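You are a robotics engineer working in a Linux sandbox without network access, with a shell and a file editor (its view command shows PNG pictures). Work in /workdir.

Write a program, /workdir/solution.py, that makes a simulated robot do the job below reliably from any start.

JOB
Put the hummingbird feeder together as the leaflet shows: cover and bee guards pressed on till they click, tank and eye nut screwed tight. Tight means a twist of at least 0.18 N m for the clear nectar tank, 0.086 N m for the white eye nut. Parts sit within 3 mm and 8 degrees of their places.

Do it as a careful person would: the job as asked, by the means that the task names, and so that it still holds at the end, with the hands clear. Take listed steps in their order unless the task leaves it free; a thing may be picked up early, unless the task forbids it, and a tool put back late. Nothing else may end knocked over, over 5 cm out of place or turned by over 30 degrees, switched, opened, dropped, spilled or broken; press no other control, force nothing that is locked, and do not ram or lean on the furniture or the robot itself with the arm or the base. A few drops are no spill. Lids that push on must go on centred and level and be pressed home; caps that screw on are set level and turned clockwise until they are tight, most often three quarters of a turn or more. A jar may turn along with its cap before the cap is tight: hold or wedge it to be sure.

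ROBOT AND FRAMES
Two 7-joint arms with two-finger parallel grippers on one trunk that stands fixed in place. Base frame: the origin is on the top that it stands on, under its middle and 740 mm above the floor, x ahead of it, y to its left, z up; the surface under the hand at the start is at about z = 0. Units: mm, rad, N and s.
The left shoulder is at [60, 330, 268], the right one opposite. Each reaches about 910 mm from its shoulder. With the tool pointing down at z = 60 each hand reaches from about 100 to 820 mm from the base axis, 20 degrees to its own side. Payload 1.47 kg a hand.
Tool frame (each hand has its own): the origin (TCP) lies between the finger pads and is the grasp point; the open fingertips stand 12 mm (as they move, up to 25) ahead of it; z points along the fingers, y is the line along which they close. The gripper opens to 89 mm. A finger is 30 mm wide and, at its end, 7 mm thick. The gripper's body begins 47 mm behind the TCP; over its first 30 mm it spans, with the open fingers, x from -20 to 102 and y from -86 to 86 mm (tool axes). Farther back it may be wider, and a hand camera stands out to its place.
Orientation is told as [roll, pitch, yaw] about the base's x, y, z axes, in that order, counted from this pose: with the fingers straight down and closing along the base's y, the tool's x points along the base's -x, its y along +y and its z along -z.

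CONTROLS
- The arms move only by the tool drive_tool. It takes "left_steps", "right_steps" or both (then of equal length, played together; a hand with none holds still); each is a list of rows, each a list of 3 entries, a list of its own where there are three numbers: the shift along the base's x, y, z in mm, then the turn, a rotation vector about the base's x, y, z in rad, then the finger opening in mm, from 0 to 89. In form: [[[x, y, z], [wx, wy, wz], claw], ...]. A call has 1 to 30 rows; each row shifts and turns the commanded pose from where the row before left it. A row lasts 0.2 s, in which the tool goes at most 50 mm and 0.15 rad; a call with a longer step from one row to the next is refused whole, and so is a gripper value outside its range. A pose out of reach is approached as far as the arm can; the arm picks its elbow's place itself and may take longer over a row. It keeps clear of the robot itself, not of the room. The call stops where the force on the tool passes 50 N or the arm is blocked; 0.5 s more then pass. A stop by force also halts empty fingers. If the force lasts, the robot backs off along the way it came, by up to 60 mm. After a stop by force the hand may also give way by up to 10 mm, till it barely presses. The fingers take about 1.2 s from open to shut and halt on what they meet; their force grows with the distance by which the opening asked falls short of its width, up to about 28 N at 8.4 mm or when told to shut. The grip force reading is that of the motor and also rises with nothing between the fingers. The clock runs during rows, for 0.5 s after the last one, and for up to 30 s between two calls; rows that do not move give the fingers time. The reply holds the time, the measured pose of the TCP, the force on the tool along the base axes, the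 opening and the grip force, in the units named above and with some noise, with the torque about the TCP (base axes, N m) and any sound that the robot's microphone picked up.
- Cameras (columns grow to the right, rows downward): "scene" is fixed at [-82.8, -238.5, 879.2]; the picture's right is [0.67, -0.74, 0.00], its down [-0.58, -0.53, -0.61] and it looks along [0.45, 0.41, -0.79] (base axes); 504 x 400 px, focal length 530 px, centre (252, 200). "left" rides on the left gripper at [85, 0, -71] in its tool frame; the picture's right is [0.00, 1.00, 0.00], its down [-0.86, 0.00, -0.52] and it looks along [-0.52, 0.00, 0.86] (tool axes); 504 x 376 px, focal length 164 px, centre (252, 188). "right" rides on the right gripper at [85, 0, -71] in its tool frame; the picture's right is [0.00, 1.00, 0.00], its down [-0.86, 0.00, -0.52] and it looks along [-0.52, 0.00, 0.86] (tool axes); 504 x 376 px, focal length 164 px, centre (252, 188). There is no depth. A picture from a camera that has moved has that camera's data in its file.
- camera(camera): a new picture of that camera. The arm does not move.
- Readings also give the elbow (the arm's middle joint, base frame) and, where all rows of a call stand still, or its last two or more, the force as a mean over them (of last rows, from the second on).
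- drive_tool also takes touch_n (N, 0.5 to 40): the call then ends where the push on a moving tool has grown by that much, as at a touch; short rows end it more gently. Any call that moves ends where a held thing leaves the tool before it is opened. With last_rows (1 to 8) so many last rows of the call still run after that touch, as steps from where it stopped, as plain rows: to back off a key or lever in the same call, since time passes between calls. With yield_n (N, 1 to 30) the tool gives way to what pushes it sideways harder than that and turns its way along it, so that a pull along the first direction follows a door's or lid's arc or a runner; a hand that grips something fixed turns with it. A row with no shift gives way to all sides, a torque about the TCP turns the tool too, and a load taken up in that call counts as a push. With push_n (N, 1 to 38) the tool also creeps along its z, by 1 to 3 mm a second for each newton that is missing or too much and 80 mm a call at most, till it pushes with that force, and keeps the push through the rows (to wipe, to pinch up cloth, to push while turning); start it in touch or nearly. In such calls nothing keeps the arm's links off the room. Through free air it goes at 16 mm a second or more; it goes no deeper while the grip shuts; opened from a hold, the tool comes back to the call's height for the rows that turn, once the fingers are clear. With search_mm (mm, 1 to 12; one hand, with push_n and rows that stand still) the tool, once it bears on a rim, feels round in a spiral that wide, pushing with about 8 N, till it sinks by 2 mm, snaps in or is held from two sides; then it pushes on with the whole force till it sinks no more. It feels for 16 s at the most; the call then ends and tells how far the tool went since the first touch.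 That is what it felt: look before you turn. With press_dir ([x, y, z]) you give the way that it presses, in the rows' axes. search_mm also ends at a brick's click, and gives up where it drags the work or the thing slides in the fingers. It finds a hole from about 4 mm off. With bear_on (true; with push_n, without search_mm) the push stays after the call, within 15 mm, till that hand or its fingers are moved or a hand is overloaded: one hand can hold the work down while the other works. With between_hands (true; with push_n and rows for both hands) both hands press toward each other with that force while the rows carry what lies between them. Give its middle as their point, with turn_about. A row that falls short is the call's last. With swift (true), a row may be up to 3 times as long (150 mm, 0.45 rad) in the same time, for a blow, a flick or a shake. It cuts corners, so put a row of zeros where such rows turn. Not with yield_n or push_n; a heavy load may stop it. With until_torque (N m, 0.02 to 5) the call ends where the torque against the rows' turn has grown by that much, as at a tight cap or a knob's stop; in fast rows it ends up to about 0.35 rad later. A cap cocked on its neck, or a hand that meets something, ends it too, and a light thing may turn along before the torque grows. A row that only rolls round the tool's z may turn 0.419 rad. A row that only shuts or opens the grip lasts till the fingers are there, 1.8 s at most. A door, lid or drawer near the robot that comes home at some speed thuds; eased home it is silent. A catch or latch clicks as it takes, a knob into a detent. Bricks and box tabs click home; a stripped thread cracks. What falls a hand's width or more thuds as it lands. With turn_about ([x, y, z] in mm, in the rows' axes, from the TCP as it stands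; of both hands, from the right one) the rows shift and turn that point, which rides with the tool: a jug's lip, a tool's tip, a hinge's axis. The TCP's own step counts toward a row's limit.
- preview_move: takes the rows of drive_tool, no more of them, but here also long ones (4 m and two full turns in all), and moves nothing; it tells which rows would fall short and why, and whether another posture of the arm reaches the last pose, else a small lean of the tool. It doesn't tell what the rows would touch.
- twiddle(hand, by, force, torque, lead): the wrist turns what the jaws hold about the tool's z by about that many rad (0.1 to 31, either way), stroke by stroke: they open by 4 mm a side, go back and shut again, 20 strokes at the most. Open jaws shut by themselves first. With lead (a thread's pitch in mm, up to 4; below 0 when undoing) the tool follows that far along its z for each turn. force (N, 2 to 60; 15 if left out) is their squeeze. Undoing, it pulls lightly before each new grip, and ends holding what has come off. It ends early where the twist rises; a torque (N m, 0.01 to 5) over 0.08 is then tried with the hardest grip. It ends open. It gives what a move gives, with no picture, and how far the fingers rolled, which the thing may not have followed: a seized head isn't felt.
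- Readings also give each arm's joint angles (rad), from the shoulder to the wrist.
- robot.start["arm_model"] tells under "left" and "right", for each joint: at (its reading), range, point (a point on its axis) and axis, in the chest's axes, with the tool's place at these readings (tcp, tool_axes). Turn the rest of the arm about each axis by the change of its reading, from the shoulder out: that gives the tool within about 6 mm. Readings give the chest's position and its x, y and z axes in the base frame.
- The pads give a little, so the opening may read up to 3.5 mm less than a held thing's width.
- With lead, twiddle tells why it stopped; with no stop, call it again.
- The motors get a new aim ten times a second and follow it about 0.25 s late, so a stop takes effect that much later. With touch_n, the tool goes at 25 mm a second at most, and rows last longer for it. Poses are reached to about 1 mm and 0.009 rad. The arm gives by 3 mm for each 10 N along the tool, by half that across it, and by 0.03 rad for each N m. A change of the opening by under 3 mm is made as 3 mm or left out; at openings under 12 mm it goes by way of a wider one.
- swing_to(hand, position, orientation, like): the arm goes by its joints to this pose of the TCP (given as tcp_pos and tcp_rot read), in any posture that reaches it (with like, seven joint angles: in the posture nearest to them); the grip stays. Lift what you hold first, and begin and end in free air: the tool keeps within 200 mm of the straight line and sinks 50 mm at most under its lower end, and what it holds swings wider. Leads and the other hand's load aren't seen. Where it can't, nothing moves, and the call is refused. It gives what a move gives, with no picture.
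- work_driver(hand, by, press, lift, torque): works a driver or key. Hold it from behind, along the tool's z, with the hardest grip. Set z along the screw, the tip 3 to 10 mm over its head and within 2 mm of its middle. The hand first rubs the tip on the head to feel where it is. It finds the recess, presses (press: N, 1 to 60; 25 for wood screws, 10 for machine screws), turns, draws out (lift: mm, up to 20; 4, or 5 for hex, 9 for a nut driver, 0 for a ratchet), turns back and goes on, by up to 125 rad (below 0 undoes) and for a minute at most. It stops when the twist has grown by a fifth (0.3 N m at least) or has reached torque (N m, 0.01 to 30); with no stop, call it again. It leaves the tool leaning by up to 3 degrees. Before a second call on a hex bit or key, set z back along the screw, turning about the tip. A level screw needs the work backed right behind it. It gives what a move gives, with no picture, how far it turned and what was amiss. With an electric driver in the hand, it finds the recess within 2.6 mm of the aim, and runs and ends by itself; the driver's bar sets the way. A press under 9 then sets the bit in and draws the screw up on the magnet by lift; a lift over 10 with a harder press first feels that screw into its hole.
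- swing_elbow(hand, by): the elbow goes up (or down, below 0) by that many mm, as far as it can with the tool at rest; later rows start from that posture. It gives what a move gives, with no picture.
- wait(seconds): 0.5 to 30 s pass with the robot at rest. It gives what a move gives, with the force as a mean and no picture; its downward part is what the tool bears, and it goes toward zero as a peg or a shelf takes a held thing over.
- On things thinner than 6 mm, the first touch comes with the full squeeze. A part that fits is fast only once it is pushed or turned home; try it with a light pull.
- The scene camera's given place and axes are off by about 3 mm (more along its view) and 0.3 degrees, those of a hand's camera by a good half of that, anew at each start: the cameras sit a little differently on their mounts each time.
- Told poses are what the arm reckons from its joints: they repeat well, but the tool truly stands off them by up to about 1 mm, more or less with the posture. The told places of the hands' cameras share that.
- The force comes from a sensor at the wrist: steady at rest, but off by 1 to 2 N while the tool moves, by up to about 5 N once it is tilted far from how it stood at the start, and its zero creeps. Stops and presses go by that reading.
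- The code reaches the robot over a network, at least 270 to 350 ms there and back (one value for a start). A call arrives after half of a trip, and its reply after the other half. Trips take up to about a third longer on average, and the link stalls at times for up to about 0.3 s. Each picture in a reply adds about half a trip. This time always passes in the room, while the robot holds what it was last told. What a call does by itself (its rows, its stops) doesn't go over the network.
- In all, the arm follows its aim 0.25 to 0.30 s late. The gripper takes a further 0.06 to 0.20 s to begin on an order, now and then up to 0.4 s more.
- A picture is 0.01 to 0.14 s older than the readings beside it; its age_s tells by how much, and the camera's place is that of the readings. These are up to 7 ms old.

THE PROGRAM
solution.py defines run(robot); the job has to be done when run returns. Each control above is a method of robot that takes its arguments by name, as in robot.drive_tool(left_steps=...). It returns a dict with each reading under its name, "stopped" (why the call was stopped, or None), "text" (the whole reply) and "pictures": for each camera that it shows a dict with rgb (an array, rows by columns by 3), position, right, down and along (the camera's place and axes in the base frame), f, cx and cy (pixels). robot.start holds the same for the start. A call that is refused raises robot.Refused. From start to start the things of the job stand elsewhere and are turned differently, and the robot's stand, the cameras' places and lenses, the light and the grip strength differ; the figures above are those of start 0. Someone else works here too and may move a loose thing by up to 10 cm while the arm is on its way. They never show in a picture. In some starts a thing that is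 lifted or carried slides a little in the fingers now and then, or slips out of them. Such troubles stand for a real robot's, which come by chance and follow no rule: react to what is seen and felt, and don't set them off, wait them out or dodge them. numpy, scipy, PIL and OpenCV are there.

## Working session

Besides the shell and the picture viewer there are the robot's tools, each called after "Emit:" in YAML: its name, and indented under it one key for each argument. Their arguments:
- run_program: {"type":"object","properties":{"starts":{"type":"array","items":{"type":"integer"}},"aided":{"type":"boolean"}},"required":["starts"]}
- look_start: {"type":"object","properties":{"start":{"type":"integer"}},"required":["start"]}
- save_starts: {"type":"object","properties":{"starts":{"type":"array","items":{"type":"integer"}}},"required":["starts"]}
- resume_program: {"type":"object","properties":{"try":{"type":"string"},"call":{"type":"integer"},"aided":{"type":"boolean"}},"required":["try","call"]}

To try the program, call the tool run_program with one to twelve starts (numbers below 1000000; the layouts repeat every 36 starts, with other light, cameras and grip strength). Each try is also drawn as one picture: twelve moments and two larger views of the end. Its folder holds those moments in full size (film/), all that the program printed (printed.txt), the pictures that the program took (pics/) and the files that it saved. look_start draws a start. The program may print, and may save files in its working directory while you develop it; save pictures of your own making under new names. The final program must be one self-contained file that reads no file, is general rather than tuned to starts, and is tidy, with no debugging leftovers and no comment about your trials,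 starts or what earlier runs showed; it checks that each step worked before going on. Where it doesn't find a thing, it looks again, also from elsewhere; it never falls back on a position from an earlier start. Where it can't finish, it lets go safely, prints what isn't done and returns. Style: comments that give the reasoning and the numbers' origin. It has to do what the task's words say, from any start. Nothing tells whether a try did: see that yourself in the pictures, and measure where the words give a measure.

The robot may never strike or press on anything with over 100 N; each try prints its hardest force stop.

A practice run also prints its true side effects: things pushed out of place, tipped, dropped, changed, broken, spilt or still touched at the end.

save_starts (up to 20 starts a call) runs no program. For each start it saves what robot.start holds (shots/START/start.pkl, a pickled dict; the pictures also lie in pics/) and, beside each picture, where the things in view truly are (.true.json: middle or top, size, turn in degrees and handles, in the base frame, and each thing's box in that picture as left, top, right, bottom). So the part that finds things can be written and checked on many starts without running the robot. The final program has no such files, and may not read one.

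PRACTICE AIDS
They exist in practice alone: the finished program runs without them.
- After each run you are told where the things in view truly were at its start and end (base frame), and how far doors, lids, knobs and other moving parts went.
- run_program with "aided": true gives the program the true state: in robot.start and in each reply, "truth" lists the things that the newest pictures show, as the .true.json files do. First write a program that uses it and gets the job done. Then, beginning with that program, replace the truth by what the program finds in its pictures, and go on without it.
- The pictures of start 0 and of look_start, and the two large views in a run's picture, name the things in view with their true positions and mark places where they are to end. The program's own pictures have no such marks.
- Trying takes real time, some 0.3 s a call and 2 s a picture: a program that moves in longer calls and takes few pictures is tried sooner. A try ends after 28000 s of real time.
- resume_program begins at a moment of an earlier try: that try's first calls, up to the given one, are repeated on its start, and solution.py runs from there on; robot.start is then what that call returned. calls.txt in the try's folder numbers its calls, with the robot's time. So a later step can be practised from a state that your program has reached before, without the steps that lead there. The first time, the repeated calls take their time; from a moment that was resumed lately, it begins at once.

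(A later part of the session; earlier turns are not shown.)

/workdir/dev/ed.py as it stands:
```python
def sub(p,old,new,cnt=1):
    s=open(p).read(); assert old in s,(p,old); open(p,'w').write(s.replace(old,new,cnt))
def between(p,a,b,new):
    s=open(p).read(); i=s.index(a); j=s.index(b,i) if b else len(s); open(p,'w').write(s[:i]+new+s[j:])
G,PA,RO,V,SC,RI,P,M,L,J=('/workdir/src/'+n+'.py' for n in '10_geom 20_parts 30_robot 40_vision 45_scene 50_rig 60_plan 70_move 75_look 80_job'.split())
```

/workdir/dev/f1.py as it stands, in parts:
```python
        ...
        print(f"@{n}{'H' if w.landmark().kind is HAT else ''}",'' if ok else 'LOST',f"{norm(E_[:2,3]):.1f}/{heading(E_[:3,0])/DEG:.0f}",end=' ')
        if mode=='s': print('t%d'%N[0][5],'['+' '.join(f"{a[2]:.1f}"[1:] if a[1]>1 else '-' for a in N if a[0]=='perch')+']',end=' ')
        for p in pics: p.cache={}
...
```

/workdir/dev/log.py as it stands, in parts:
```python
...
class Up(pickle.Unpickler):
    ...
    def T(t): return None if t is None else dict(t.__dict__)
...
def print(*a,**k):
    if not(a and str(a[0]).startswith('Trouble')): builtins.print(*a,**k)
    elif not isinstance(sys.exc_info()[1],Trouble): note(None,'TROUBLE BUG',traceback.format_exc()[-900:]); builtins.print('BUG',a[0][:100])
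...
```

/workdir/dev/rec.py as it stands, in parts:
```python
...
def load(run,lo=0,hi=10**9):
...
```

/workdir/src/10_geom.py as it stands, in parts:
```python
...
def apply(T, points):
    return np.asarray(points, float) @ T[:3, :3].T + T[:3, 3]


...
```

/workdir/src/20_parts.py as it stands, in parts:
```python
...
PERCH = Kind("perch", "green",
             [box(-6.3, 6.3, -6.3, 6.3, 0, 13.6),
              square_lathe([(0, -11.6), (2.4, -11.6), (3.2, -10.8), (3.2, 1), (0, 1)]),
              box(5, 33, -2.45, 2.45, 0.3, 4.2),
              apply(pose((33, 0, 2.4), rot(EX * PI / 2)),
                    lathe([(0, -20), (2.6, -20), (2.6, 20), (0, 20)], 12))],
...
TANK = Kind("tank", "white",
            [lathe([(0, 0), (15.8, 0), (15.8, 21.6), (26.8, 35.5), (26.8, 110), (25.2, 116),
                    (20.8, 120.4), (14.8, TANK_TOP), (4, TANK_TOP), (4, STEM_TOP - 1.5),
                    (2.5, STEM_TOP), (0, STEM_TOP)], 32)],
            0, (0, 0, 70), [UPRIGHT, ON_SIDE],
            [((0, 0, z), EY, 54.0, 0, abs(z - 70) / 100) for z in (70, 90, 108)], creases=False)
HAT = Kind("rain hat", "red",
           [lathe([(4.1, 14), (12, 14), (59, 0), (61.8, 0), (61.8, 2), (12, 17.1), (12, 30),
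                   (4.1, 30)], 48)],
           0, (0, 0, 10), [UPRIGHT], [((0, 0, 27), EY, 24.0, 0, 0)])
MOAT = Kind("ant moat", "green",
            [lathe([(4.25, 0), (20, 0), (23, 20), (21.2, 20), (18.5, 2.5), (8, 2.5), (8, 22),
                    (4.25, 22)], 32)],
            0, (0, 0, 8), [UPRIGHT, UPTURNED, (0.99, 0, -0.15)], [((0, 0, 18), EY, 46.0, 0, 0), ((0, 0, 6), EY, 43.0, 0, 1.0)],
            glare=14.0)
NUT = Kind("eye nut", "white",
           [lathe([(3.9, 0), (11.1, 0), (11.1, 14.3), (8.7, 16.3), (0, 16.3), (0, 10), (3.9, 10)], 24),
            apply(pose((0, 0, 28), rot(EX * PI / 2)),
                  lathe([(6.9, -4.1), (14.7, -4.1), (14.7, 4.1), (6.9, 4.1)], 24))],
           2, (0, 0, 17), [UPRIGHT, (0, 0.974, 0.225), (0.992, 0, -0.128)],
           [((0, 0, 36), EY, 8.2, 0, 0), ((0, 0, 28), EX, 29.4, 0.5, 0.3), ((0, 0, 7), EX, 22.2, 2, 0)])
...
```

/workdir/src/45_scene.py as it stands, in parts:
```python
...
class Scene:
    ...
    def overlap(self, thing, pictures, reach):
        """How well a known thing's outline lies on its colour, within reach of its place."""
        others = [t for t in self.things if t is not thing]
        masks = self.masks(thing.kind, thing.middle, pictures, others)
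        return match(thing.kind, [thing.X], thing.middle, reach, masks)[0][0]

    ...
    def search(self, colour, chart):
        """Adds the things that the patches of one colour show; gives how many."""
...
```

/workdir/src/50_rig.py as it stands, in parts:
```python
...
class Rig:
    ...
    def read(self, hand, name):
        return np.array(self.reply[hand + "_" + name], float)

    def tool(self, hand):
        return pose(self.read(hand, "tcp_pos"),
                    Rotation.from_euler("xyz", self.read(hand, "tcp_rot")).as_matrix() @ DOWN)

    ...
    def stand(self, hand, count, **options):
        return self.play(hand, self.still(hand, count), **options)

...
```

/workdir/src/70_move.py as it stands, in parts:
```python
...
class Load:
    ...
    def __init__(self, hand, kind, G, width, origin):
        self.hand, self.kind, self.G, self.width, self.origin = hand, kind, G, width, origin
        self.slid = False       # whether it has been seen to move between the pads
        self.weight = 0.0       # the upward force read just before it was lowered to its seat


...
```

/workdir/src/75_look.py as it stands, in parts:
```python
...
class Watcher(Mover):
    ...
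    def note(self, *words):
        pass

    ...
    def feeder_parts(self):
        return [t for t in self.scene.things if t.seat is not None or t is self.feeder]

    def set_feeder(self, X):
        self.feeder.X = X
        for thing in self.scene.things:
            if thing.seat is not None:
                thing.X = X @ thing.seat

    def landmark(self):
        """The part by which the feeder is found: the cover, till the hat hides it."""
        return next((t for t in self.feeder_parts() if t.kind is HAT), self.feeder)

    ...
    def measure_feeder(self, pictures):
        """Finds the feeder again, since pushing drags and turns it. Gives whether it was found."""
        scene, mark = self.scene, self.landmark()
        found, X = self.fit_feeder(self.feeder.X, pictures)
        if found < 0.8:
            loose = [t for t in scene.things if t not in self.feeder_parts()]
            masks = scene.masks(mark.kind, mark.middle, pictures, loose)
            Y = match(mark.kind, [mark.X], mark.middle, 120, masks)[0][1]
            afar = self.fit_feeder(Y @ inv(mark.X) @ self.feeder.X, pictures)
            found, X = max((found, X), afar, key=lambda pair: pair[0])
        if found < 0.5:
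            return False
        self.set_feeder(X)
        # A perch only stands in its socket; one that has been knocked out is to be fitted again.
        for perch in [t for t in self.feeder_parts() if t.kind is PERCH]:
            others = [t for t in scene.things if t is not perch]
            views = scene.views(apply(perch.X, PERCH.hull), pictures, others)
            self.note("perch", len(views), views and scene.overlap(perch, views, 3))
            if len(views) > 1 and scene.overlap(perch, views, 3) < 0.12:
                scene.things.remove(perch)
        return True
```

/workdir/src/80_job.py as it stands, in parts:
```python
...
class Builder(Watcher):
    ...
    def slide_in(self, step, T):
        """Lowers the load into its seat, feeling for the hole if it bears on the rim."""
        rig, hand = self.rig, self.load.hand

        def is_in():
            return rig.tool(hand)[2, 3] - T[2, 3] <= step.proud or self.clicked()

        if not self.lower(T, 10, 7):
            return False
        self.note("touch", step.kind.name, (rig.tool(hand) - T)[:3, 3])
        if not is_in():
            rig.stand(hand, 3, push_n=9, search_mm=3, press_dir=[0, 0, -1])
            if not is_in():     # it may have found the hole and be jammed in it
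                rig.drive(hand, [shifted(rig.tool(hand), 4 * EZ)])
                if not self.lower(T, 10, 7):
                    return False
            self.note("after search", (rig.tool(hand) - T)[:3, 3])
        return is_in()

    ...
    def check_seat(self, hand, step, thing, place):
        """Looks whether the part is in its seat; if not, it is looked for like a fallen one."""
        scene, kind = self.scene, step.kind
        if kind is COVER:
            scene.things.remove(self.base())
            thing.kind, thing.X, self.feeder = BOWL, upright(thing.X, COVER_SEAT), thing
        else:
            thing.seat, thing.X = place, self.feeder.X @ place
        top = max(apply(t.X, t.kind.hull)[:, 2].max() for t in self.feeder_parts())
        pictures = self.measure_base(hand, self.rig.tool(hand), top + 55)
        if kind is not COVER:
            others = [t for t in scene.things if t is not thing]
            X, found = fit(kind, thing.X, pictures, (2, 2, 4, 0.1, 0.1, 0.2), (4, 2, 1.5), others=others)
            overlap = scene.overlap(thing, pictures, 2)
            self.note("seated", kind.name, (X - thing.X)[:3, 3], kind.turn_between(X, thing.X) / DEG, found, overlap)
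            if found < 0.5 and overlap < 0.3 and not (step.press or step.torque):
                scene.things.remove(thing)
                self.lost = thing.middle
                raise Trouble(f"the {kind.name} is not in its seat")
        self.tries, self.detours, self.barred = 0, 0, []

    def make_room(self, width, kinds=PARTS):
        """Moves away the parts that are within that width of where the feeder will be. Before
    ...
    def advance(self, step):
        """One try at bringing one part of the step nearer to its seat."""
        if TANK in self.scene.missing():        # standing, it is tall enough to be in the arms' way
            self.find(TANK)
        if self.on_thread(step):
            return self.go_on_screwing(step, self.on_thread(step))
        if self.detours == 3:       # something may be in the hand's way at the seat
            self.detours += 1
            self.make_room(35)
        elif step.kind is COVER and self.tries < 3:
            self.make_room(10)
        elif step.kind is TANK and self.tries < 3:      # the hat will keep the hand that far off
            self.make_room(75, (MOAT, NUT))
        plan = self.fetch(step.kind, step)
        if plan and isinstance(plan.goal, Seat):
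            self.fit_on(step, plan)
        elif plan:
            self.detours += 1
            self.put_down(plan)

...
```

```bash
cd /workdir && sed -i "s/f\"{a\[2\]:.1f}\"\[1:\] if a\[1\]>1 else '-' for a in N if a\[0\]=='perch'/f\"{a[2]:.1f}\"[1:] for a in N if a[0]=='perch' and a[1]==1/; s/print(f\"@{n}/mode=='p' and print(f\"{'H' if w.landmark().kind is HAT else ''}\"+('' if ok else 'LOST')+f\"{norm(E_[:2,3]):.1f}\/{heading(E_[:3,0])\/DEG:.0f}\",end=' ')\n        0 and print(f\"@{n}/; s/print('t%d'%N\[0\]\[5\],/print(/" dev/f1.py && (timeout 560 python3 dev/f1.py s 034 033 > /tmp/a.txt & timeout 560 python3 dev/f1.py p 034 033 > /tmp/b.txt; wait; cat /tmp/a.txt /tmp/b.txt)
```

```text
033_start12 [.7] [.7] [.7] [.7] [.7] [.7] [.7 .7] [.7] [.7] [.7] [.7] [.7] [.7] [.7 .5] [.8 .5] 
033_start14 [.7] [.7] [.7] [.7] [.7] [.7] [.8] [.8] [.8] [.7] [.7] [.7] [.7] [.7 .5] [.7 .6] 
033_start15 [] [.7] [.8] [.7] [.8] [.7] [.7] [.7] [.8] [.7] [.8] [.7] [] [.6 .5] [.5 .5 .5] 
033_start17 [] [.7] [.7] [.7] [.8] [.8] [.7] [.7] [.7] [.8] [.7] [.7] [.8] [.6 .7] [.4 .6] 
033_start18 [.8] [.8] [.7] [.7] [.8] [.8] [.8] [.8] [.8] [.8] [.7] [.8] [.7] [.8 .3] [.7 .6] 
033_start20 [.7] [.7] [] [.8] [.8] [.8] [.7] [.8] [.8] [.8] [.8] [.8] [] [.8 .4] [.7 .6] 
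033_start33 [.7] [.8] [.8] [.7] [.8] [.8] [.8] [.8] [.8] [.8] [.8] [.8] [.7 .7] [.7 .6 .5] [.7 .6] 
/033_start6 [.7] [.7] [.7] [.7] [.7] [.7] [.7] [.7] [.8] [.7] [.7] [.7] [.6] [.6 .4] 
034_start13 [.7] [.7] [.7] [.7] [.8] [.8] [.7] [.8] [.7] [.7] [.8] [.7] [.7 .7] [.6 .7 .6] [.8 .7] 
034_start16 [.7] [.7] [.7] [.7] [.7] [.7] [.7] [.7] [.7] [.7] [.7] [.7] [.7] [.7 .4] [.7 .5] 
034_start19 [.8] [.8] [] [.1] [.0] [.0] [.2] [.2] [.0] [.0] [.0] [.8] [.8] [.0 .0] [.0 .0] 
/034_start2 [.7] [.7] [] [.7] [.8] [.7] [.7] [.7] [.7] [.7] 
034_start21 [] [] [.7] [.8] [.7] [.7] [.8] [.7] [.7] [.7] [.8] [.8] [.7 .7] [.5 .7] [.5 .7] 
/034_start4 [] [.7] [.8] [.8] [.9] [.8] [.8] [.8] [.8] [.8] [] [.0] [.7 .7] [.5 .5 .4] [.1 .4] 
/034_start9 [.8] [.7] [.8] [.8] [.8] [.8] [.7] [.8] [.8] [.8] [.8] [.8] [] [.5 .7 .5] [.3 .7 .5] 
033_start12 0.0/0 0.0/0 0.0/0 0.0/-0 0.0/0 0.0/-0 0.0/0 0.0/-0 0.1/-1 0.0/0 0.0/-0 0.0/-0 0.1/-0 H0.0/-0 H0.1/1 
033_start14 0.0/-0 0.0/-0 0.0/0 0.0/-0 0.0/-0 0.0/-0 0.0/-0 0.0/0 0.3/0 0.0/-0 0.0/0 0.0/-0 0.1/-10 H0.0/-10 H0.1/-11 
033_start15 0.0/-0 0.0/0 0.0/-0 0.0/0 0.0/-0 0.0/0 0.0/0 0.0/0 0.0/0 0.0/-0 0.0/0 0.0/0 0.0/1 H0.0/1 H0.1/1 
033_start17 0.0/0 0.0/-0 0.0/-0 0.0/-0 0.0/-0 0.0/0 0.0/0 0.0/0 0.0/-0 0.0/-0 0.0/0 0.0/-0 0.0/1 H2.0/0 H0.0/-1 
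033_start18 0.0/0 0.0/-0 0.0/-0 0.0/0 0.0/-0 0.0/0 0.0/-0 0.0/0 0.0/-0 0.0/-0 0.0/-0 0.0/-0 0.1/-0 H0.0/-0 H0.1/0 
033_start20 0.0/-0 0.0/-0 0.0/-0 0.0/-0 0.0/0 0.0/-0 0.0/0 0.0/0 0.0/0 0.0/-0 0.0/-0 0.0/-0 0.0/0 H0.0/-0 H0.6/-3 
033_start33 0.0/0 0.0/0 0.0/0 0.0/-0 0.0/-0 0.0/-0 0.0/0 0.0/-0 0.0/0 0.0/-0 0.1/0 0.0/-0 0.1/41 H0.0/1 H0.1/5 
/033_start6 0.0/0 0.0/-0 0.0/0 0.0/0 0.0/-0 0.0/-0 0.0/0 0.0/-0 0.0/0 0.0/0 0.0/0 0.0/-0 0.0/-10 H0.1/-10 
034_start13 0.0/0 0.0/-0 0.0/-0 0.0/-0 0.0/0 0.0/0 0.0/-0 0.0/0 0.0/-0 0.0/0 0.0/0 0.0/-0 0.1/1 H0.0/0 H0.0/0 
034_start16 0.0/0 0.0/0 0.0/0 0.0/-0 0.0/0 0.0/-0 0.1/-0 0.0/-0 0.0/0 0.0/-0 0.0/-0 0.0/-0 0.1/-0 H0.0/0 H0.0/0 
034_start19 0.0/0 0.0/0 0.0/-0 0.0/9 0.0/-0 0.0/0 0.0/0 0.0/-0 0.0/-0 0.0/0 0.0/-0 0.0/-0 0.1/-0 H0.0/1 H0.1/32 
/034_start2 0.0/0 0.0/-0 0.0/-0 0.0/0 0.0/0 0.0/0 0.0/-0 0.1/-0 0.0/-0 0.0/0 
034_start21 0.0/0 0.0/-0 0.0/-0 0.0/-0 0.0/-0 0.0/-0 0.0/-0 0.0/-0 0.0/-0 0.0/-0 0.0/-0 0.0/0 0.1/1 H0.1/-0 H0.1/-0 
/034_start4 0.0/0 0.0/-0 0.0/0 0.0/0 0.0/-0 0.0/0 0.0/-0 0.0/-0 0.0/0 0.0/0 0.0/-0 0.0/-0 0.1/-0 H0.0/-1 H0.0/1 
/034_start9 0.0/0 0.0/-0 0.0/0 0.0/-0 0.0/-0 0.0/0 0.0/-0 0.0/0 0.0/-0 0.0/0 0.0/0 0.0/-0 0.2/-10 H0.0/-11 H0.3/-11 
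```

```bash
cd /workdir && cat > /tmp/e.py <<'E'
exec(open('dev/ed.py').read())
s=open(L).read()
i=s.index("        if found < 0.5:\n            return False\n        self.set_feeder(X)")
s=s[:i]+'''        if found > 0.5:
            self.set_feeder(X)
        return found > 0.5

    def check_perches(self, pictures):
        """A perch only stands in its socket; one that has been knocked out is to be fitted again.
        Seated ones overlap their colour by 0.6 and more, or by 0.3 in one view past the hat."""
        scene = self.scene
        for perch in [t for t in self.feeder_parts() if t.kind is PERCH]:
            others = [t for t in scene.things if t is not perch]
            views = scene.views(apply(perch.X, PERCH.hull), pictures, others)
            if len(views) > (self.landmark().kind is HAT) and scene.overlap(perch, views, 3) < 0.2:
                self.note("PERCH GONE", perch.X)
                scene.things.remove(perch)
                self.lost = perch.middle
'''
open(L,'w').write(s)
sub(J,'''        self.tries, self.detours, self.barred = 0, 0, []
''','''        self.check_perches(pictures)
        self.tries, self.detours, self.barred = 0, 0, []
''')
sub(J,'''        if not is_in():
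            rig.stand(hand, 3, push_n=9''','''        if rig.tool(hand)[2, 3] > T[2, 3] + step.entry + 1.5:
            self.load.slid = True       # that is higher than any rim, so it is held otherwise
        elif not is_in():
            rig.stand(hand, 3, push_n=9''')
sub(J,'''        elif step.kind is TANK and self.tries < 3:      # the hat will keep the hand that far off
            self.make_room(75, (MOAT, NUT))
''','''        elif step.kind is TANK and self.tries < 3:
            self.make_room(50, [HAT])       # tightening may swing the perches over it
            self.make_room(75, [MOAT, NUT])     # the fitted hat will keep the hand that far off
''')
sub(PA.replace('20_parts','70_move'),"# whether it has been seen to move between the pads","# whether it has been seen or felt to move between the pads")
E
python3 /tmp/e.py; grep -h "touch" runs/03[1-4]_*/notes.txt | grep -v TROUBLE | python3 -c "
import sys,re,collections
D=collections.defaultdict(list)
for l in sys.stdin:
    m=re.search(r'touch (.*?) \[(.*)\]',l)
    if m: D[m[1]].append(round(float(m[2].split()[2])))
for k,v in D.items(): print(k,sorted(collections.Counter(v).items()))"; cat dev/all.sh
```

```text
cover [(-1, 1), (0, 1), (1, 15), (2, 6)]
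perch [(0, 61), (1, 23), (2, 7), (10, 1), (12, 2)]
flower [(-1, 2), (0, 64), (1, 7), (2, 1), (16, 11), (17, 6), (19, 6)]
bee guard [(0, 1), (1, 31), (2, 25), (3, 2), (4, 2), (5, 11), (6, 11), (11, 2), (12, 11), (13, 23), (14, 2)]
tank [(9, 2), (10, 17), (25, 1)]
rain hat [(-1, 1), (0, 16), (1, 2)]
ant moat [(-1, 1), (0, 13), (20, 1), (21, 1), (30, 2)]
eye nut [(6, 2), (7, 10), (8, 1), (9, 3), (10, 1)]
#!/bin/sh
# dev/all.sh SEED layouts...   -> /tmp/sim/all_SEED.txt
cd /workdir; s=$1; shift; : > /tmp/sim/all_$s.txt
echo "$@" | tr ' ' '\n' | xargs -P ${PAR:-2} -I{} sh -c "timeout 1500 python3 dev/sim.py {} $s 2>&1 | grep -v ^Trouble | tail -4 | cut -c1-420 >> /tmp/sim/all_$s.txt"
```

```bash
cd /workdir && mkdir -p /tmp/sim && time timeout 570 dev/all.sh 11 22 23 24 25 2 4; cat /tmp/sim/all_11.txt
```

```text
23 11 DONE 674 calls 59s aside 2 | [] []
22 11 DONE 730 calls 116s aside 2 | [] []
24 11 FAILED eye nut 609 calls 112s aside 2 | [] ['there is no way to take the eye nut', 'there is no way to take the eye nut', 'there is no way to take the eye nut', 'there is no way to take the eye nut', 'there is no way to take the eye nut', 'there is no way to take the eye nut', 'there is no way to take the eye nut', 'there is no way to take the eye nut']
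25 11 DONE 711 calls 70s aside 2 | [] []
2 11 DONE 679 calls 61s aside 2 | ['swing 545', 'SHORT 566 would fall short row 3 joint', 'swing 566'] []
4 11 DONE 763 calls 69s aside 2 | [] []
real	4m19.086s
user	8m0.754s
sys	0m1.751s
```

```bash
cd /workdir && cat dev/sim.py | cut -c1-220; ls /tmp/sim | tail; cat src/60_plan.py
```

```text
# kinematic dry run with perfect sight: python3 dev/sim.py LAYOUT [seed] ; env DIST=n moves n things, DROP=p
import os,sys,pickle,glob,json,types,time
os.environ['OMP_NUM_THREADS']=os.environ['OPENBLAS_NUM_THREADS']='1'
N=int(sys.argv[1]); SEED=int(sys.argv[2]) if len(sys.argv)>2 else 0
D=f'/tmp/sim/{N}_{SEED}'; os.makedirs(D,exist_ok=True); os.chdir(D)
for f in sorted(glob.glob('/workdir/src/*.py'))+['/workdir/dev/log.py']: exec(compile(open(f).read(),f,'exec'))
cv2.setNumThreads(1); rng=np.random.default_rng(SEED*100+N)
START=pickle.load(open(f'/workdir/shots/{N}/start.pkl','rb'))
pack=lambda r:None
ARMS={h:Arm(START,h) for h in HANDS}
lp=f'/workdir/v/leaflet{N}.pkl'
if not os.path.exists(lp):
    w=Watcher(types.SimpleNamespace(start=START)); w.find_leaflet(); pickle.dump(w.scene.leaflet,open(lp,'wb'))
LEAF=pickle.load(open(lp,'rb'))
TRUE=[]; seen={}
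for f in glob.glob(f'/workdir/shots/{N}/pics/*.true.json'):
    for t in json.load(open(f))['things']: seen[t['name'],tuple(t['centre'])]=t
for t in seen.values():
    k=next(k for k in KINDS if k.name.split()[-1]==t['name'].split()[-1])
    lie=0 if t['tilt']<30 else {TANK:1,NUT:1}.get(k,2 if k is PERCH else 1)
    TRUE.append(Thing(k,k.lying(k.lies[lie],t['yaw']*DEG,t['centre'])))
pts=np.array([apply(inv(LEAF),t.middle) for t in TRUE]); YL,YH=pts[:,1].min()-120,pts[:,1].max()+120
m=(YL+YH)/2; YL,YH=min(YL,m-700),max(YH,m+700)
OUT=apply(LEAF,[(-635,YL,0),(215,YL,0),(215,YH,0),(-635,YH,0)])
BODY=np.concatenate([MAST[:3]]+[placed(pose(a.shoulder*(1,1,0)),LINKS[0]) for a in ARMS.values()])
def room_for(k,X,but=None,gap=8):
    c=apply(X,k.cloud); l=apply(inv(LEAF),c)
    if l[:,0].max()>-25 and (np.abs(l[:,1]).min()<230 or l[:,0].max()>150) or l[:,0].min()<-600 or l[:,1].min()<YL+40 or l[:,1].max()>YH-40: return False
    if ball_gaps(BODY,np.c_[c,0*c[:,0]]).min()<14: return False
    if min(norm((c.mean(0)-a.shoulder)[:2]) for a in ARMS.values())>780: return False
    return all(box_distances(t.kind.box,apply(inv(t.X),c)).min()>gap for t in TRUE if t is not but and norm(t.middle-c.mean(0))<t.kind.radius+k.radius+gap)
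for k in (BAR,TANK,BLOCK,COVER,HAT,MOAT,NUT,GUARD,FLOWER,PERCH):
    while sum(t.kind is k for t in TRUE)<k.count:
        X=k.lying(k.lies[int(k in(TANK,NUT))],rng.uniform(-PI,PI),apply(LEAF,(rng.uniform(-560,-40),rng.uniform(YL+100,YH-100),0)))
        if room_for(k,X) and X[0,3]>40: TRUE.append(Thing(k,X))
EV=[]
def event(*w): EV.append(' '.join(map(fmt,w))); note(None,'EVENT',*w)
class Sim:
    class Refused(Exception): pass
    def __init__(s):
        s.start=START; s.q={h:np.array(START[h+'_joint angles']) for h in HANDS}; s.T={h:ARMS[h].frames(s.q[h])[-1] for h in HANDS}
        s.op={h:89. for h in HANDS}; s.held=None; s.quiet=False; s.dist=0
    def reply(s,text='',stopped=None):
        r=dict(stopped=stopped,text=text,pictures={})
        for h in HANDS: r.update({h+'_tcp_pos':s.T[h][:3,3].round(1).tolist(),h+'_tcp_rot':Rotation.from_matrix(s.T[h][:3,:3]@DOWN).as_euler('xyz').round(4).tolist(),h+'_joint angles':s.q[h].round(3).tolist(),h+'_opening
        return r
    def solve(s,h,T,q0):
        a=ARMS[h]; q=q0.copy(); free=np.ones(7)
        for it in range(25):
            F=a.frames(q); e=np.r_[T[:3,3]-F[5][:3,3],300*rotvec(T[:3,:3]@F[5][:3,:3].T)]
            if norm(e)<.3: break
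            ax=np.array([EZ,F[1][:3,1],F[2][:3,2],F[3][:3,1],F[3][:3,2],F[4][:3,1],F[4][:3,2]])*a.signs[:,None]
            at=np.array([F[1][:3,3]]*3+[F[3][:3,3]]+[F[4][:3,3]]*2+[F[5][:3,3]])
            Jm=np.c_[np.cross(ax,F[5][:3,3]-at),300*ax].T*free*(1,1,.6,1,.6,1,1.5)
            q=q+np.clip(Jm.T@np.linalg.solve(Jm@Jm.T+30*np.eye(6),e)*(1,1,.6,1,.6,1,1.5),-.3,.3)
            c=np.clip(q,a.limits[:,0],a.limits[:,1]); free[c!=q]=0; q=c
        if norm(e)>2: return None,'joint'
        b=a.balls(q); fx=np.r_[MAST,ARMS[other(h)].balls(s.q[other(h)])]; g=min(ball_gaps(b,b)[CAN_MEET].min(),ball_gaps(b[(LINK_OF>=2)&(LINK_OF<6)],fx).min())
        bd=np.r_[fx,b[LINK_OF<=2]]; bd=bd[(bd[:,2]>100)|(bd[:,0]<20)]; fb=finger_boxes(s.op[h])
        g=min(g,(box_distances(fb,apply(inv(T),bd[:,:3]))-bd[:,3]).min()-8)
        for a2 in ARMS.values():
            if norm((T[:3,3]-a2.shoulder)[:2])<200 and box_distances(fb,apply(inv(T),FOOT.cloud+a2.shoulder*(1,1,0))).min()<0: return None,'foot'
        if g<7*math.sin(T[:3,3].sum()/40+5*T[0,0]+SEED): return None,'self'
        return q,''
    def walk(s,h,rows,real):
        T,q=s.T[h],s.q[h]
        for n,(d,w,op) in enumerate(rows):
            if real and (norm(d)>50 or norm(w)>(.419 if abs(unit(w)@T[:3,2])>.99 else .15)): event('LONG ROW',norm(d),norm(w))
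            m=max(1,math.ceil(max(norm(d)/(16 if real else 30),norm(w)/.14)))
            for _ in range(m*(norm(d)+norm(w)>0)):
                U=pose(T[:3,3]+np.array(d)/m,rot(np.array(w)/m)@T[:3,:3]); q2,why=s.solve(h,U,q)
                if q2 is None: return f'would fall short row {n+1} {why}'
                T,q=U,q2
                if real: s.T[h],s.q[h]=T,q; s.carry(h); s.hits(h)
            if real: s.grip(h,op)
        return 'every row is in reach'
    def carry(s,h):
        if s.held and s.held[0]==h: s.held[1].X=s.T[h]@s.held[2]
    def hits(s,h):
        if s.quiet or (SEATING[0] and TARGET[0] and TARGET[0].kind is TANK and norm(s.T[h][:2,3]-TARGET[0].X[:2,3])<10): return
        t=s.held[1] if s.held and s.held[0]==h else None
        r=Room(ARMS[h],MAST,[u for u in TRUE if u is not t],None); g=r.gap(s.T[h],hand_boxes(s.op[h]))
        r2=Room(ARMS[h],MAST,[],LEAF); g2=r2.gap(s.T[h],hand_boxes(s.op[h]))+10
        if min(g,g2,lowest(s.T[h],hand_boxes(s.op[h])))<-.5 and not(EV and EV[-1].startswith(f'HIT {NC[0]+1} ')): event('HIT',NC[0]+1,h,g,g2)
    def grip(s,h,op):
        if s.held and s.held[0]==h:
            if op>s.op[h]+2: s.release(); s.op[h]=op
        elif op==0 and s.op[h]>0:
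            s.op[h]=0.
            for t in TRUE:
                c=apply(inv(s.T[h])@t.X,t.kind.cloud); c=c[(abs(c[:,0])<15.5)&(abs(c[:,1])<45)&(c[:,2]<tip_z(WIDTH[0]))&(c[:,2]>-25)]
                if len(c) and t is TARGET[0]: s.op[h]=WIDTH[0]-1; s.held=(h,t,inv(s.T[h])@t.X)
        else: s.op[h]=op
    def release(s,fall=False):
        t=s.held[1]; s.held=None
        if fall or not SEATING[0]:
            k=t.kind; d=k.settle(-t.X[2,:3]); R=rot(align(t.X[:3,:3]@d,-EZ))@t.X[:3,:3]; m=t.middle
            for n in range(200):
                p=m+(rng.normal(size=3)*(15+n) if fall else 0); X=pose(np.r_[p[:2]-(R@k.middle)[:2],(k.hull@d).max()],R)
                if fall and k.radius<35: X=k.lying(k.lies[rng.integers(len(k.lies))],rng.uniform(0,7),p)
                if not fall or room_for(k,X,t,1): break
            t.X=X
    def drive_tool(s,left_steps=None,right_steps=None,**o):
        h='left' if left_steps else 'right'; rows=left_steps or right_steps; assert len(rows)<=30
        txt=s.walk(h,rows,True)
        if 'short' in txt: event('SHORT',NC[0]+1,txt)
        if s.held and len(rows)>8 and not s.quiet and rng.random()<float(os.environ.get('DROP',0)) and s.held[1].kind.radius<35: event('drop',s.held[1].kind.name); s.release(True); s.op[h]=0.
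        return s.reply()
    def preview_move(s,left_steps=None,right_steps=None):
        rows=left_steps or right_steps
        if len(rows)>30 or sum(norm(r[0]) for r in rows)>4000 or sum(norm(r[1]) for r in rows)>4*PI: event('PREVIEW REFUSED'); raise s.Refused('long')
        return dict(stopped=None,pictures={},text=s.walk('left' if left_steps else 'right',rows,False))
    def swing_elbow(s,hand,by):
        q=ARMS[hand].posture(s.T[hand])
        if q is not None and abs(q[4]-s.q[hand][4])<1.7: s.q[hand]=q
        return s.reply()
    def swing_to(s,hand,position,orientation,like): event('swing',NC[0]); s.q[hand]=np.array(like); s.T[hand]=pose(position,Rotation.from_euler('xyz',orientation).as_matrix()@DOWN); return s.reply()
    def wait(s,seconds): return s.reply()
    def camera(s,camera):
        if camera=='scene': return dict(stopped=None,text='taken',pictures=START['pictures'])
        T=s.T[camera]; R=T[:3,:3]
        return dict(stopped=None,text='taken',pictures={camera:dict(rgb=np.zeros((376,504,3),np.uint8),f=164,cx=252,cy=188,position=apply(T,CAMERA),right=R@(0,1,0),down=R@(-.856,0,-.517),along=R@(-.517,0,.856))})
S=Sim(); WIDTH=[0]; TARGET=[None]; SEATING=[False]
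def twin(t): return min((u for u in TRUE if u.kind is t.kind or (t.kind is BOWL and u.kind is COVER)),key=lambda u:norm(u.middle-t.middle))
def update(self,pictures,centre,half,target=None):
    def visible(t): return norm((t.middle-centre)[:2])<half+t.kind.radius and self.views(t.middle+.5*t.kind.radius*PROBES,pictures,[u for u in self.things if norm(u.middle-t.middle)>1])
    for t in list(self.things):
        if t.seat is None and t.kind is not BOWL and (v:=visible(t)):
            u=twin(t)
            if norm(u.middle-t.middle)>15 or (S.held and u is S.held[1]): self.things.remove(t)
            else: t.X,t.range=u.X.copy(),min(t.range,norm(v[0].eye-t.middle))
    for u in TRUE:
        if u.seat is None and not(S.held and u is S.held[1]) and not any(t.kind is u.kind and norm(t.middle-u.middle)<15 for t in self.things) and (v:=visible(u)):
            t=Thing(u.kind,u.X.copy()); t.rating,t.range=.9,norm(v[0].eye-u.middle); self.things.append(t)
Scene.update=update
Scene.chart_table=lambda self,p:setattr(self,'table',Table(LEAF,np.array([-635,YL]),np.array([215,YH])))
Watcher.find_leaflet=lambda self:setattr(self.scene,'leaflet',LEAF)
Watcher.follow_load=lambda self,p:None
Watcher.measure_feeder=lambda self,p:True
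fit=lambda kind,X,*a,**k:(X,1.0)
match=lambda kind,g,*a:[(1.0,g[0])]
Scene.masks=lambda *a:[]
save_state=lambda b:None
_take=Builder.take
def take(self,thing,plan):
    TARGET[0]=u=twin(thing); WIDTH[0]=plan.width; SEATING[0]=False
    if S.dist<int(os.environ.get('DIST',0)) and rng.random()<.2:
        for _ in range(50):
            X=turned(shifted(u.X,level(rng.uniform(0,7))*rng.uniform(60,100)),EZ*rng.normal(),u.middle)
            X=shifted(turned(u.X,EZ*rng.normal(),u.middle),level(rng.uniform(0,7))*rng.uniform(60,100))
            if room_for(u.kind,X,u): u.X=X; S.dist+=1; event('moved',u.kind.name,u.middle.round()); TARGET[0]=None; break
    return _take(self,thing,plan)
Builder.take=take
def lower(self,T,below,force): self.rig.drive(self.load.hand,[T]); return True
Builder.lower=lower
_slide=Builder.slide_in
def slide(self,step,T):
    SEATING[0]=True; r=_slide(self,step,T); TARGET[0].seat=1
    if step.kind is COVER: next(t for t in TRUE if t.kind is BASIN).seat=1
    return r
Builder.slide_in=slide
Builder.clicked=lambda self:True; Builder.caught=lambda self:True
_tw=[0]
def twist(self,hand): _tw[0]+=1; return 0. if _tw[0]%7 else .5
Rig.twist=twist
b=Builder(S); t0=time.time()
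try:
    b.prepare() if os.environ.get('NB') else b.build()
except Exception: traceback.print_exc()
T_=[l.split('TROUBLE')[1].strip() for l in open('notes.txt') if 'TROUBLE' in l]
print(N,SEED,'DONE' if not b.next_step() else 'FAILED '+b.next_step().kind.name,f'{NC[0]} calls {time.time()-t0:.0f}s aside',len(b.aside),'|',EV[:8],T_[:8])
if os.environ.get('X'): exec(os.environ['X'])
4_11
5_0
5_1
6_0
7_0
8_1
9_1
all_0.txt
all_1.txt
all_11.txt


# ======================================================================================
# Planning: what is in the way, how to get past it and how to take hold of a part
# ======================================================================================

FAR = 40.0          # gaps wider than this are not worked out
ROOMY = np.array([14.0, 20.0])      # the gaps that the hand and the arm keep on their way
RAILING = 240.0     # the railing and its posts stand about 260 mm behind the leaflet's foot
# The leaflet stands like a tent; this is its front and back.
TENT = Kind("leaflet", "paper", LEAFLET.solids + [box(150, 215, -210, 210, 0, 262)], 1, (0, 0, 0), [])


class Room:
    """All that one arm, its hand and its load have to keep clear of. fixed: the rest of the robot."""

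    def __init__(self, arm, fixed, things, leaflet):
        self.arm, self.fixed, self.leaflet = arm, fixed, leaflet
        self.things = list(things) + [Thing(FOOT, pose(arm.shoulder * (1, side, 0))) for side in (1, -1)]
        if leaflet is not None:
            self.things.append(Thing(TENT, leaflet))
        self.middles = np.array([t.middle for t in self.things]).reshape(-1, 3)
        self.radii = np.array([t.kind.radius for t in self.things])

    def behind(self, points):
        """How far the points are from the railing."""
        return np.inf if self.leaflet is None else RAILING - apply(inv(self.leaflet), points)[..., 0]

    def gap(self, X, boxes):
        """The distance between boxes at pose X and the things or the railing."""
        to_local = inv(X)
        gap = min(FAR, np.min(self.behind(apply(X, box_corners(boxes)))))
        near = box_distances(boxes, apply(to_local, self.middles)) < self.radii + FAR
        for k in np.nonzero(near.any(0))[0]:
            thing = self.things[k]
            cloud = apply(to_local @ thing.X, thing.kind.cloud)
            # The leaflet is measured less well than the parts, and its points lie farther apart.
            gap = min(gap, box_distances(boxes[near[:, k]], cloud).min() - 10 * (thing.kind is TENT))
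        return float(gap)

    def hand_gap(self, T, opening, shut_to=None):
        """As gap, for the hand. Its body is known less exactly than its fingers, by 4 mm."""
        boxes = hand_boxes(opening, shut_to)
        boxes[-len(HAND_BOXES):] += (-4, 4) * 3
        return self.gap(T, boxes) if lowest(T, boxes) > 0.5 else -np.inf

    def arm_gap(self, T, opening, load=None):
        """The narrowest gap that the arm leaves to the robot and the room when its tool is at T.
        The elbow may stand a little otherwise than planned, so things are given 15 mm more."""
        q = self.arm.posture(T)
        if q is None:
            return -np.inf
        balls = self.arm.balls(q)
        links = balls[(LINK_OF >= 2) & (LINK_OF < 5)][2:]       # the first two sit on the shoulder
        gaps = [(links[:, 2] - links[:, 3]).min() - 15, (self.behind(links[:, :3]) - links[:, 3]).min(),
                ball_gaps(balls, balls)[CAN_MEET].min(),
                ball_gaps(balls[(LINK_OF >= 2) & (LINK_OF <= 5)], self.fixed).min()]
        for k in np.nonzero((ball_gaps(links, np.c_[self.middles, self.radii]) < FAR + 15).any(0))[0]:
            cloud = apply(self.things[k].X, self.things[k].kind.cloud)
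            gaps.append(ball_gaps(links, np.c_[cloud, np.zeros(len(cloud))]).min() - 15)
        # The robot keeps its fingers 8 mm farther off. Low on a foot's front, FOOT is more exact.
        body = np.r_[self.fixed, balls[LINK_OF <= 2]]
        body = body[(body[:, 2] > 100) | (body[:, 0] < 20)]
        shapes = [(T, finger_boxes(opening), 8)] + ([] if load is None else [(T @ inv(load.G), load.kind.box, 0)])
        for X, boxes, more in shapes:
            gaps.append((box_distances(boxes, apply(inv(X), body[:, :3])) - body[:, 3]).min() - more)
< truncated lines 249-283 >
...den by 1 mm in 20."""
        length, done, step = span(a, b), 0.0, 8.0
        while done < length:
            v = a + (b - a) * min(1.0, (done + step) / length)
            least = np.min([self.wanted] + [gaps - 2 + 0.05 * span(v, end)
                                            for gaps, end in zip(self.at_ends, self.ends)], 0)
            gaps = self.room.gaps(self.arm.pose_at(*v), *self.hand)
            if (gaps < least).any():
                return a + (b - a) * done / length
            done, step = done + step, max(gaps.min(), 8.0)
        return b

    def free(self, *way):
        return all(self.reach(a, b) is b for a, b in zip(way, way[1:]))

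    def climb(self, end, z):
        """The way from one end to height z: straight up, or first back along the fingers."""
        T = self.arm.pose_at(*end)
        for by in (0, 70, 150):
            via = self.arm.polar(backed(T, by))
            via[3] = end[3] + wrap(via[3] - end[3])
            way = [end, via, np.r_[via[:2], max(z, via[2]), via[3:]]]
            if self.free(*way):
                return way
        return None

    def plain_ways(self):
        """Straight if it is near, else up, over and down, the lowest first."""
        a, b = self.ends
        if norm((b - a)[:3] * (a[1], 1, 1)) < 130 and self.free(a, b):
            yield [a, b]
        for z in max(a[2], b[2]) + np.array([0, 30, 70, 120, 180, 260]):
            first = self.climb(a, z)
            last = first and self.climb(b, z)
            if last and self.free(first[-1], last[-1]):
                yield first + last[::-1]

    def any_way(self, random):
        """Grows a tree of free lines from each end, toward random poses, till the two meet."""
        azimuths = sorted(end[0] for end in self.ends)
        low = np.array([azimuths[0] - 0.7, 150, 50, -2.5, -0.5, -0.5])
        high = np.array([azimuths[1] + 0.7, 650, 480, 2.5, 0.5, 0.5])
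        trees = [[[end]] for end in self.ends]      # each branch is the whole way from its root

        def grow(tree, aim, loose):
            branch = min(tree, key=lambda way: span(way[-1], aim))
            aim = np.where(loose, aim, branch[-1]) if not loose.all() else aim
            tip = self.reach(branch[-1], aim)
            if tip is aim or span(branch[-1], tip) > 15:
                tree.append(branch + [tip])
                return tip
            return None

        for k in range(500):
            tip = grow(trees[k % 2], random.uniform(low, high), random.random(6) < 0.6)
            if tip is not None and grow(trees[1 - k % 2], tip, np.ones(6, bool)) is tip:
                way, short = trees[0][-1] + trees[1][-1][-2::-1], [0]
                while short[-1] < len(way) - 1:     # leave out the corners that aren't needed
                    at = short[-1]
                    short.append(next((n for n in range(len(way) - 1, at + 1, -1)
                                       if self.free(way[at], way[n])), at + 1))
                return [way[n] for n in short]
        return None

    def ways(self):
        """The ways to try, each as a list of legs and each leg as a list of tool poses."""
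        def found():
            yield from itertools.islice(self.plain_ways(), 3)
            for seed, more in enumerate((0, 12, 25)):
                self.wanted = ROOMY + (0, more)
                way = self.any_way(np.random.default_rng(seed))
                if way is None:
                    return
                yield way

        for way in found():
            legs = [np.linspace(a, b, 1 + math.ceil(span(a, b) / 45))[1:]
                    for a, b in zip(way, way[1:]) if span(a, b) > 0.01]
            yield [[self.arm.pose_at(*v) for v in leg] for leg in legs or [way[-1:]]]


def lowest(T, boxes):
    return float((box_corners(boxes) @ T[2, :3]).min() + T[2, 3])


def backed(T, by):
    """The tool's pose T drawn back along its fingers."""
    return shifted(T, -by * T[:3, 2])


def open_for(width):
    """The opening that leaves 6 mm on each side of a part."""
    return min(89.0, width + 12)


class Grasps:
    """All ways to hold one kind of part: each grip, from each side in steps of 7.5 degrees, at
    several places on the pads. G is the tool's pose in the part's frame."""

    made = {}

    @classmethod
    def of(cls, kind):
        if kind not in cls.made:
            cls.made[kind] = cls(kind)
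        return cls.made[kind]

    def __init__(self, kind):
        self.kind, self.checked = kind, {}
        rows = []
        ways = itertools.product(kind.grips, (1, -1), np.arange(48) * PI / 24)
        for (middle, axis, width, reach, cost), sign, angle in ways:
            y = sign * unit(axis)
            z = rot(y * angle) @ (-EZ if abs(y[2]) < 0.5 else EX)
            R = np.c_[np.cross(y, z), y, z]
            # The pad covers the grip by 4 mm at least; its middle, back from the tip, holds best.
            edge = 11 + reach
            for across, depth in itertools.product((0, -5, 5, -9, 9, -edge, edge),
                                                   (4 - reach, 5, 7, 10, 15)):
                G = pose(np.array(middle) - R @ (across, 0, tip_z(width) - depth), R)
                rows.append((G, width, cost + (across / 12) ** 2 + 0.12 * max(0, 10 - depth)
                             + 0.004 * depth))
        self.G, self.width, self.cost = (np.array(x) for x in zip(*rows))
        self.tips = np.array([tip_z(w) for w in self.width])

    def fits(self, k):
        if k not in self.checked:
            self.checked[k] = clasps(self.kind, self.G[k], self.width[k])
        return self.checked[k]


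def clasps(kind, G, width):
    """Whether nothing but the pads' faces touches the part when the hand holds it at G."""
    gaps = box_distances(hand_boxes(open_for(width), width + 3), apply(inv(G), kind.cloud)).min(1)
    return gaps.min() > 0.6


def lean_of(T):
    """The angle between the fingers and straight down."""
    return np.arccos(np.clip(-T[..., 2, 2], -1, 1))


LIFT = 22.0             # takes the tank out of its block
MAX_LEAN = 58 * DEG     # beyond it the wrist comes down to the table


class Seat:
    """A place in the feeder. entry: the height over it at which the part comes free.
    lean: how far the hand may lean there. screwed: the part is turned about the tool's axis."""

    def __init__(self, kind, X, entry, lean=25 * DEG, screwed=False, twins=True):
        self.X, self.entry, self.lean, self.screwed = X, entry, lean, screwed
        self.poses = [X @ S for S in (kind.spins(24) if twins else [np.eye(4)])]

    def bound(self, grasps):
        """For each grasp, the least that it can cost here."""
        lean = lean_of(grasps.G)
        usable = lean < self.lean
        if self.screwed:
            usable = (lean < DEG) & (np.linalg.norm(grasps.G[:, :2, 3], axis=1) < 0.1)
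        return np.where(usable, (lean / (20 * DEG)) ** 2, np.inf)

    def options(self, G, width):
        """(Cost beyond the bound, the part's pose) for a hand that holds the part at G."""
        return [(0.0, X) for X in self.poses]


class Spot:
    """A place on the table, where the part is to lie with direction d pointing down."""

    entry, screwed = 12.0, False

    def __init__(self, kind, d, xy):
        self.kind, self.xy = kind, xy
        self.lie = kind.lie_of(kind.lying(d, 0, xy))[0]
        self.downs = np.array([S[:3, :3] @ d for S in kind.spins(24)])

    def lean(self, G):
        """How far a hand that holds the part at G has to lean for it to lie so."""
        return math.acos(min(1.0, (self.downs @ G[:3, 2]).max()))

    def bound(self, grasps):
        lean = np.arccos(np.clip((grasps.G[:, :3, 2] @ self.downs.T).max(1), -1, 1))
        return (np.minimum(lean, MAX_LEAN) / (50 * DEG)) ** 2 + np.maximum(lean - MAX_LEAN, 0) * 2

    def options(self, G, width):
        """Where the hand can't turn a small part all the way, it lets go where the part will
        topple the rest, and a little over the table if the fingers would reach it first."""
        kind, small = self.kind, self.kind.radius < 35
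        lie = self.downs[(self.downs @ G[:3, 2]).argmax()]
        lean, axis = angle_between(lie, G[:3, 2]), unit(np.cross(lie, G[:3, 2]))
        boxes, least = hand_boxes(open_for(width), width), max(0.0, lean - MAX_LEAN)
        best = (np.inf, None, None)
        for short in np.arange(least, min(lean, 86 * DEG) + 1e-6, 4 * DEG):
            d, beyond = (rot(axis * a) @ lie for a in (short, short + 10 * DEG))
            if short > 0 and not (small and kind.falls_to(beyond) == self.lie):
                break
            drop = max(0.0, 2.0 - lowest(kind.lying(d, 0, self.xy) @ G, boxes))
            cost = 2 * (short - least) + 0.25 * drop
            if drop <= (15 if small else 0) and cost < best[0]:
                best = (cost, d, drop)
        cost, d, drop = best
        return [] if d is None else [(cost, shifted(kind.lying(d, k * PI / 12, self.xy), drop * EZ))
                                     for k in range(24)]


class Plan:
    """With which hand and grasp a part is taken (tool poses: pick, lifted) and where it is let go."""

    def __init__(self, cost, hand, G, width, poses, rest, goal):
        self.cost, self.hand, self.G, self.width = cost, hand, G, width
        (self.pick, self.lifted), self.rest, self.goal = poses, rest, goal


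class Planner:
    """Searches the grasps of one part with one hand, from the most promising on.
    least: the narrowest gap that the fingers may leave to other things."""

    def __init__(self, room, hand, kind, least=1.0):
        self.room, self.hand, self.kind, self.arm, self.least = room, hand, kind, room.arm, least
        self.reached, self.checks = {}, 0

    def arm_cost(self, poses):
        """The cost of the postures for poses, kept for others within a few mm and degrees."""
        key = np.round(np.array(poses)[:, :3, 1:] * (15, 15, 1 / 25)).astype(int).tobytes()
        if key not in self.reached:
            cost = 0.0
            for T in poses:
                q = self.arm.posture(T)
                if q is None:
                    cost = np.inf
                    break
                # Near a joint's end, stretched, or with a straight wrist, it moves less surely.
                cost = max(cost, 0.1 * (q[6] / 2.9) ** 2 + 0.8 * (q[6] / 2.9) ** 10
                           + 4 * max(0, q[3] - 2.9) + 2 * max(0, 1.1 - q[3])
                           + 2 * abs(q[4]) * max(0, 0.5 - abs(q[5])))
            self.reached[key] = cost
        return self.reached[key]

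    def hand_cost(self, poses, width):
        """The cost of narrow gaps at these poses."""
        self.checks += 1
        cost = 0.0
        for T in poses:
            gap = self.room.hand_gap(T, open_for(width), width)
            arm_gap = self.room.arm_gap(T, open_for(width)) if gap >= self.least else 0
            if arm_gap < 3:
                return np.inf
            cost = max(cost, 0.12 * (4 - gap), 0.07 * (25 - arm_gap))
        return cost

    def pick_cost(self, T, width):
        """The cost of the gaps when a part is taken at T, and the pose to which it is lifted:
        straight up, or back along the fingers where something overhangs them."""
        cost = self.hand_cost([T], width)
        for more, lifted in ((0, shifted(T, LIFT * EZ)), (0.3, backed(T, LIFT / math.cos(lean_of(T))))):
            more += self.hand_cost([lifted], width) if cost < np.inf else np.inf
            if more < np.inf:
                return max(cost, more), lifted
        return np.inf, None

    def best_rest(self, goal, G, width, below=np.inf, like=None):
        """The cheapest pose in which to leave the part at the goal: (cost, pose). It costs a
        little to differ from the pose like."""
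        ranked = []
        for k, (cost, X) in enumerate(goal.options(G, width)):
            T = X @ G
            cost += self.arm_cost([T, shifted(T, (goal.entry + 45) * EZ)])
            if like is not None:
                cost += 0.5 * norm(rotvec(inv(like) @ X)) + 0.01 * norm((X - like)[:3, 3])
            if goal.screwed:        # wound up for a long first stroke
                cost += 0.3 * abs(self.arm.polar(T)[3] - 2.2)
            elif isinstance(goal, Spot) and self.kind.fold == 1:
                # Left crosswise, it can be taken again with the hand either way round.
                cost += 0.3 * abs(math.cos(self.arm.polar(T)[3]))
            ranked.append((cost, k, X))
        best = (below, None)
        for cost, _, X in sorted(ranked):
            if cost >= best[0]:
                break
            cost += self.hand_cost([X @ G, shifted(X @ G, goal.entry * EZ)], width)
            if cost < best[0]:
                best = (cost, X)
        return best if best[1] is not None else (np.inf, None)

    def plan(self, X, goals, barred=()):
        """The cheapest plan from pose X to one of the goals (all of one type), or None.
        barred: tool poses at which the part is not to be taken again."""
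        grasps, best = Grasps.of(self.kind), None
        picks = np.array([X @ S for S in self.kind.spins(24)])[:, None] @ grasps.G
        up = picks[..., 2, :]
        tips = (up[..., 3] + up[..., 2] * grasps.tips - 15 * np.abs(up[..., 0])
                - (grasps.width / 2 + 13) * np.abs(up[..., 1]))
        lean = lean_of(picks)
        bounds = np.where((lean < MAX_LEAN) & (tips > 1.4),
                          (lean / (50 * DEG)) ** 2 + 0.15 * np.maximum(0, 2.5 - tips), np.inf)
        fixed = grasps.cost + goals[0].bound(grasps)
        total = fixed + bounds.min(0)
        for k in np.argsort(total):
            below = np.inf if best is None else best.cost - 0.03
            if total[k] >= below or self.checks > (6000 if best is None else 800):
                break
            if not grasps.fits(k):
                continue
            G, width = grasps.G[k], grasps.width[k]
            ranked = sorted((bounds[v, k] + self.arm_cost([T, backed(T, 70)]), v)
                            for v, T in enumerate(picks[:, k]) if bounds[v, k] < np.inf)
            if fixed[k] + ranked[0][0] >= below:
                continue
            cost, pick = below - fixed[k], None
            for least, v in ranked:
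                T = picks[v, k]
                if least < cost and all(norm(rotvec(inv(B) @ T)) > 0.3 or norm((B - T)[:3, 3]) > 20 for B in barred):
                    more, lifted = self.pick_cost(T, width)
                    if least + more < cost:
                        cost, pick = least + more, (T, lifted)
            if pick is None:
                continue
            for goal in goals:
                below = np.inf if best is None else best.cost
                more, rest = self.best_rest(goal, G, width, below - fixed[k] - cost)
                if rest is not None:
                    best = Plan(fixed[k] + cost + more, self.hand, G, width, pick, rest, goal)
        return best
```

```bash
cd /workdir && grep -n "nut" /tmp/sim/24_11/notes.txt | head -12 | cut -c1-200; grep -h -A12 '"eye nut"\|nut' shots/24/pics/*.true.json | head -0; python3 - <<'E'
import json,glob
for N in range(36):
    s={}
    for f in glob.glob(f'/workdir/shots/{N}/pics/*.true.json'):
        for t in json.load(open(f))['things']:
            if 'nut' in t['name']: s[tuple(t['centre'])]=t
    import math
    for c,t in s.items():
        d=min(math.hypot(c[0]-60,c[1]-330),math.hypot(c[0]-60,c[1]+330)); print(N,c,round(d),t['yaw'],t['tilt'],end=' | ')
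    if not s: print(N,'unseen',end=' | ')
E
```

```text
1:#44 2s survey [] bas0:0.90 per0:0.90 flo0:0.90 per0:0.90 flo0:0.90 per0:0.90 flo0:0.90 per0:0.90 flo0:0.90 hat0:0.90 moa0:0.90 cov0:0.90 gua0:0.90 gua0:0.90 gua0:0.90 gua0:0.90 bar0:0.90 tan1:0.90 b
113:#540 51s ===== eye nut try 1
114:#540 54s plan eye nut [ 175.3 -376.    14.1] yaw 160.2 tilt 103.0 None
115:#548 58s plan eye nut [ 175.3 -376.    14.1] yaw 160.2 tilt 103.0 None
116:#548 58s TROUBLE there is no way to take the eye nut
117:#548 58s ===== eye nut try 2
118:#548 61s plan eye nut [ 175.3 -376.    14.1] yaw 160.2 tilt 103.0 None
119:#554 64s plan eye nut [ 175.3 -376.    14.1] yaw 160.2 tilt 103.0 None
120:#554 64s TROUBLE there is no way to take the eye nut
121:#554 64s ===== eye nut try 3
122:#554 66s plan eye nut [ 175.3 -376.    14.1] yaw 160.2 tilt 103.0 None
123:#560 70s plan eye nut [ 175.3 -376.    14.1] yaw 160.2 tilt 103.0 None
0 unseen | 1 unseen | 2 unseen | 3 unseen | 4 unseen | 5 unseen | 6 unseen | 7 unseen | 8 unseen | 9 unseen | 10 unseen | 11 unseen | 12 unseen | 13 unseen | 14 unseen | 15 unseen | 16 unseen | 17 unseen | 18 unseen | 19 unseen | 20 unseen | 21 unseen | 22 (12.0, 100.0, 9.0) 235 13.0 103 | 23 (124.0, 181.0, 9.0) 162 99.0 103 | 24 unseen | 25 unseen | 26 unseen | 27 unseen | 28 unseen | 29 unseen | 30 unseen | 31 unseen | 32 unseen | 33 unseen | 34 unseen | 35 unseen | 
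```

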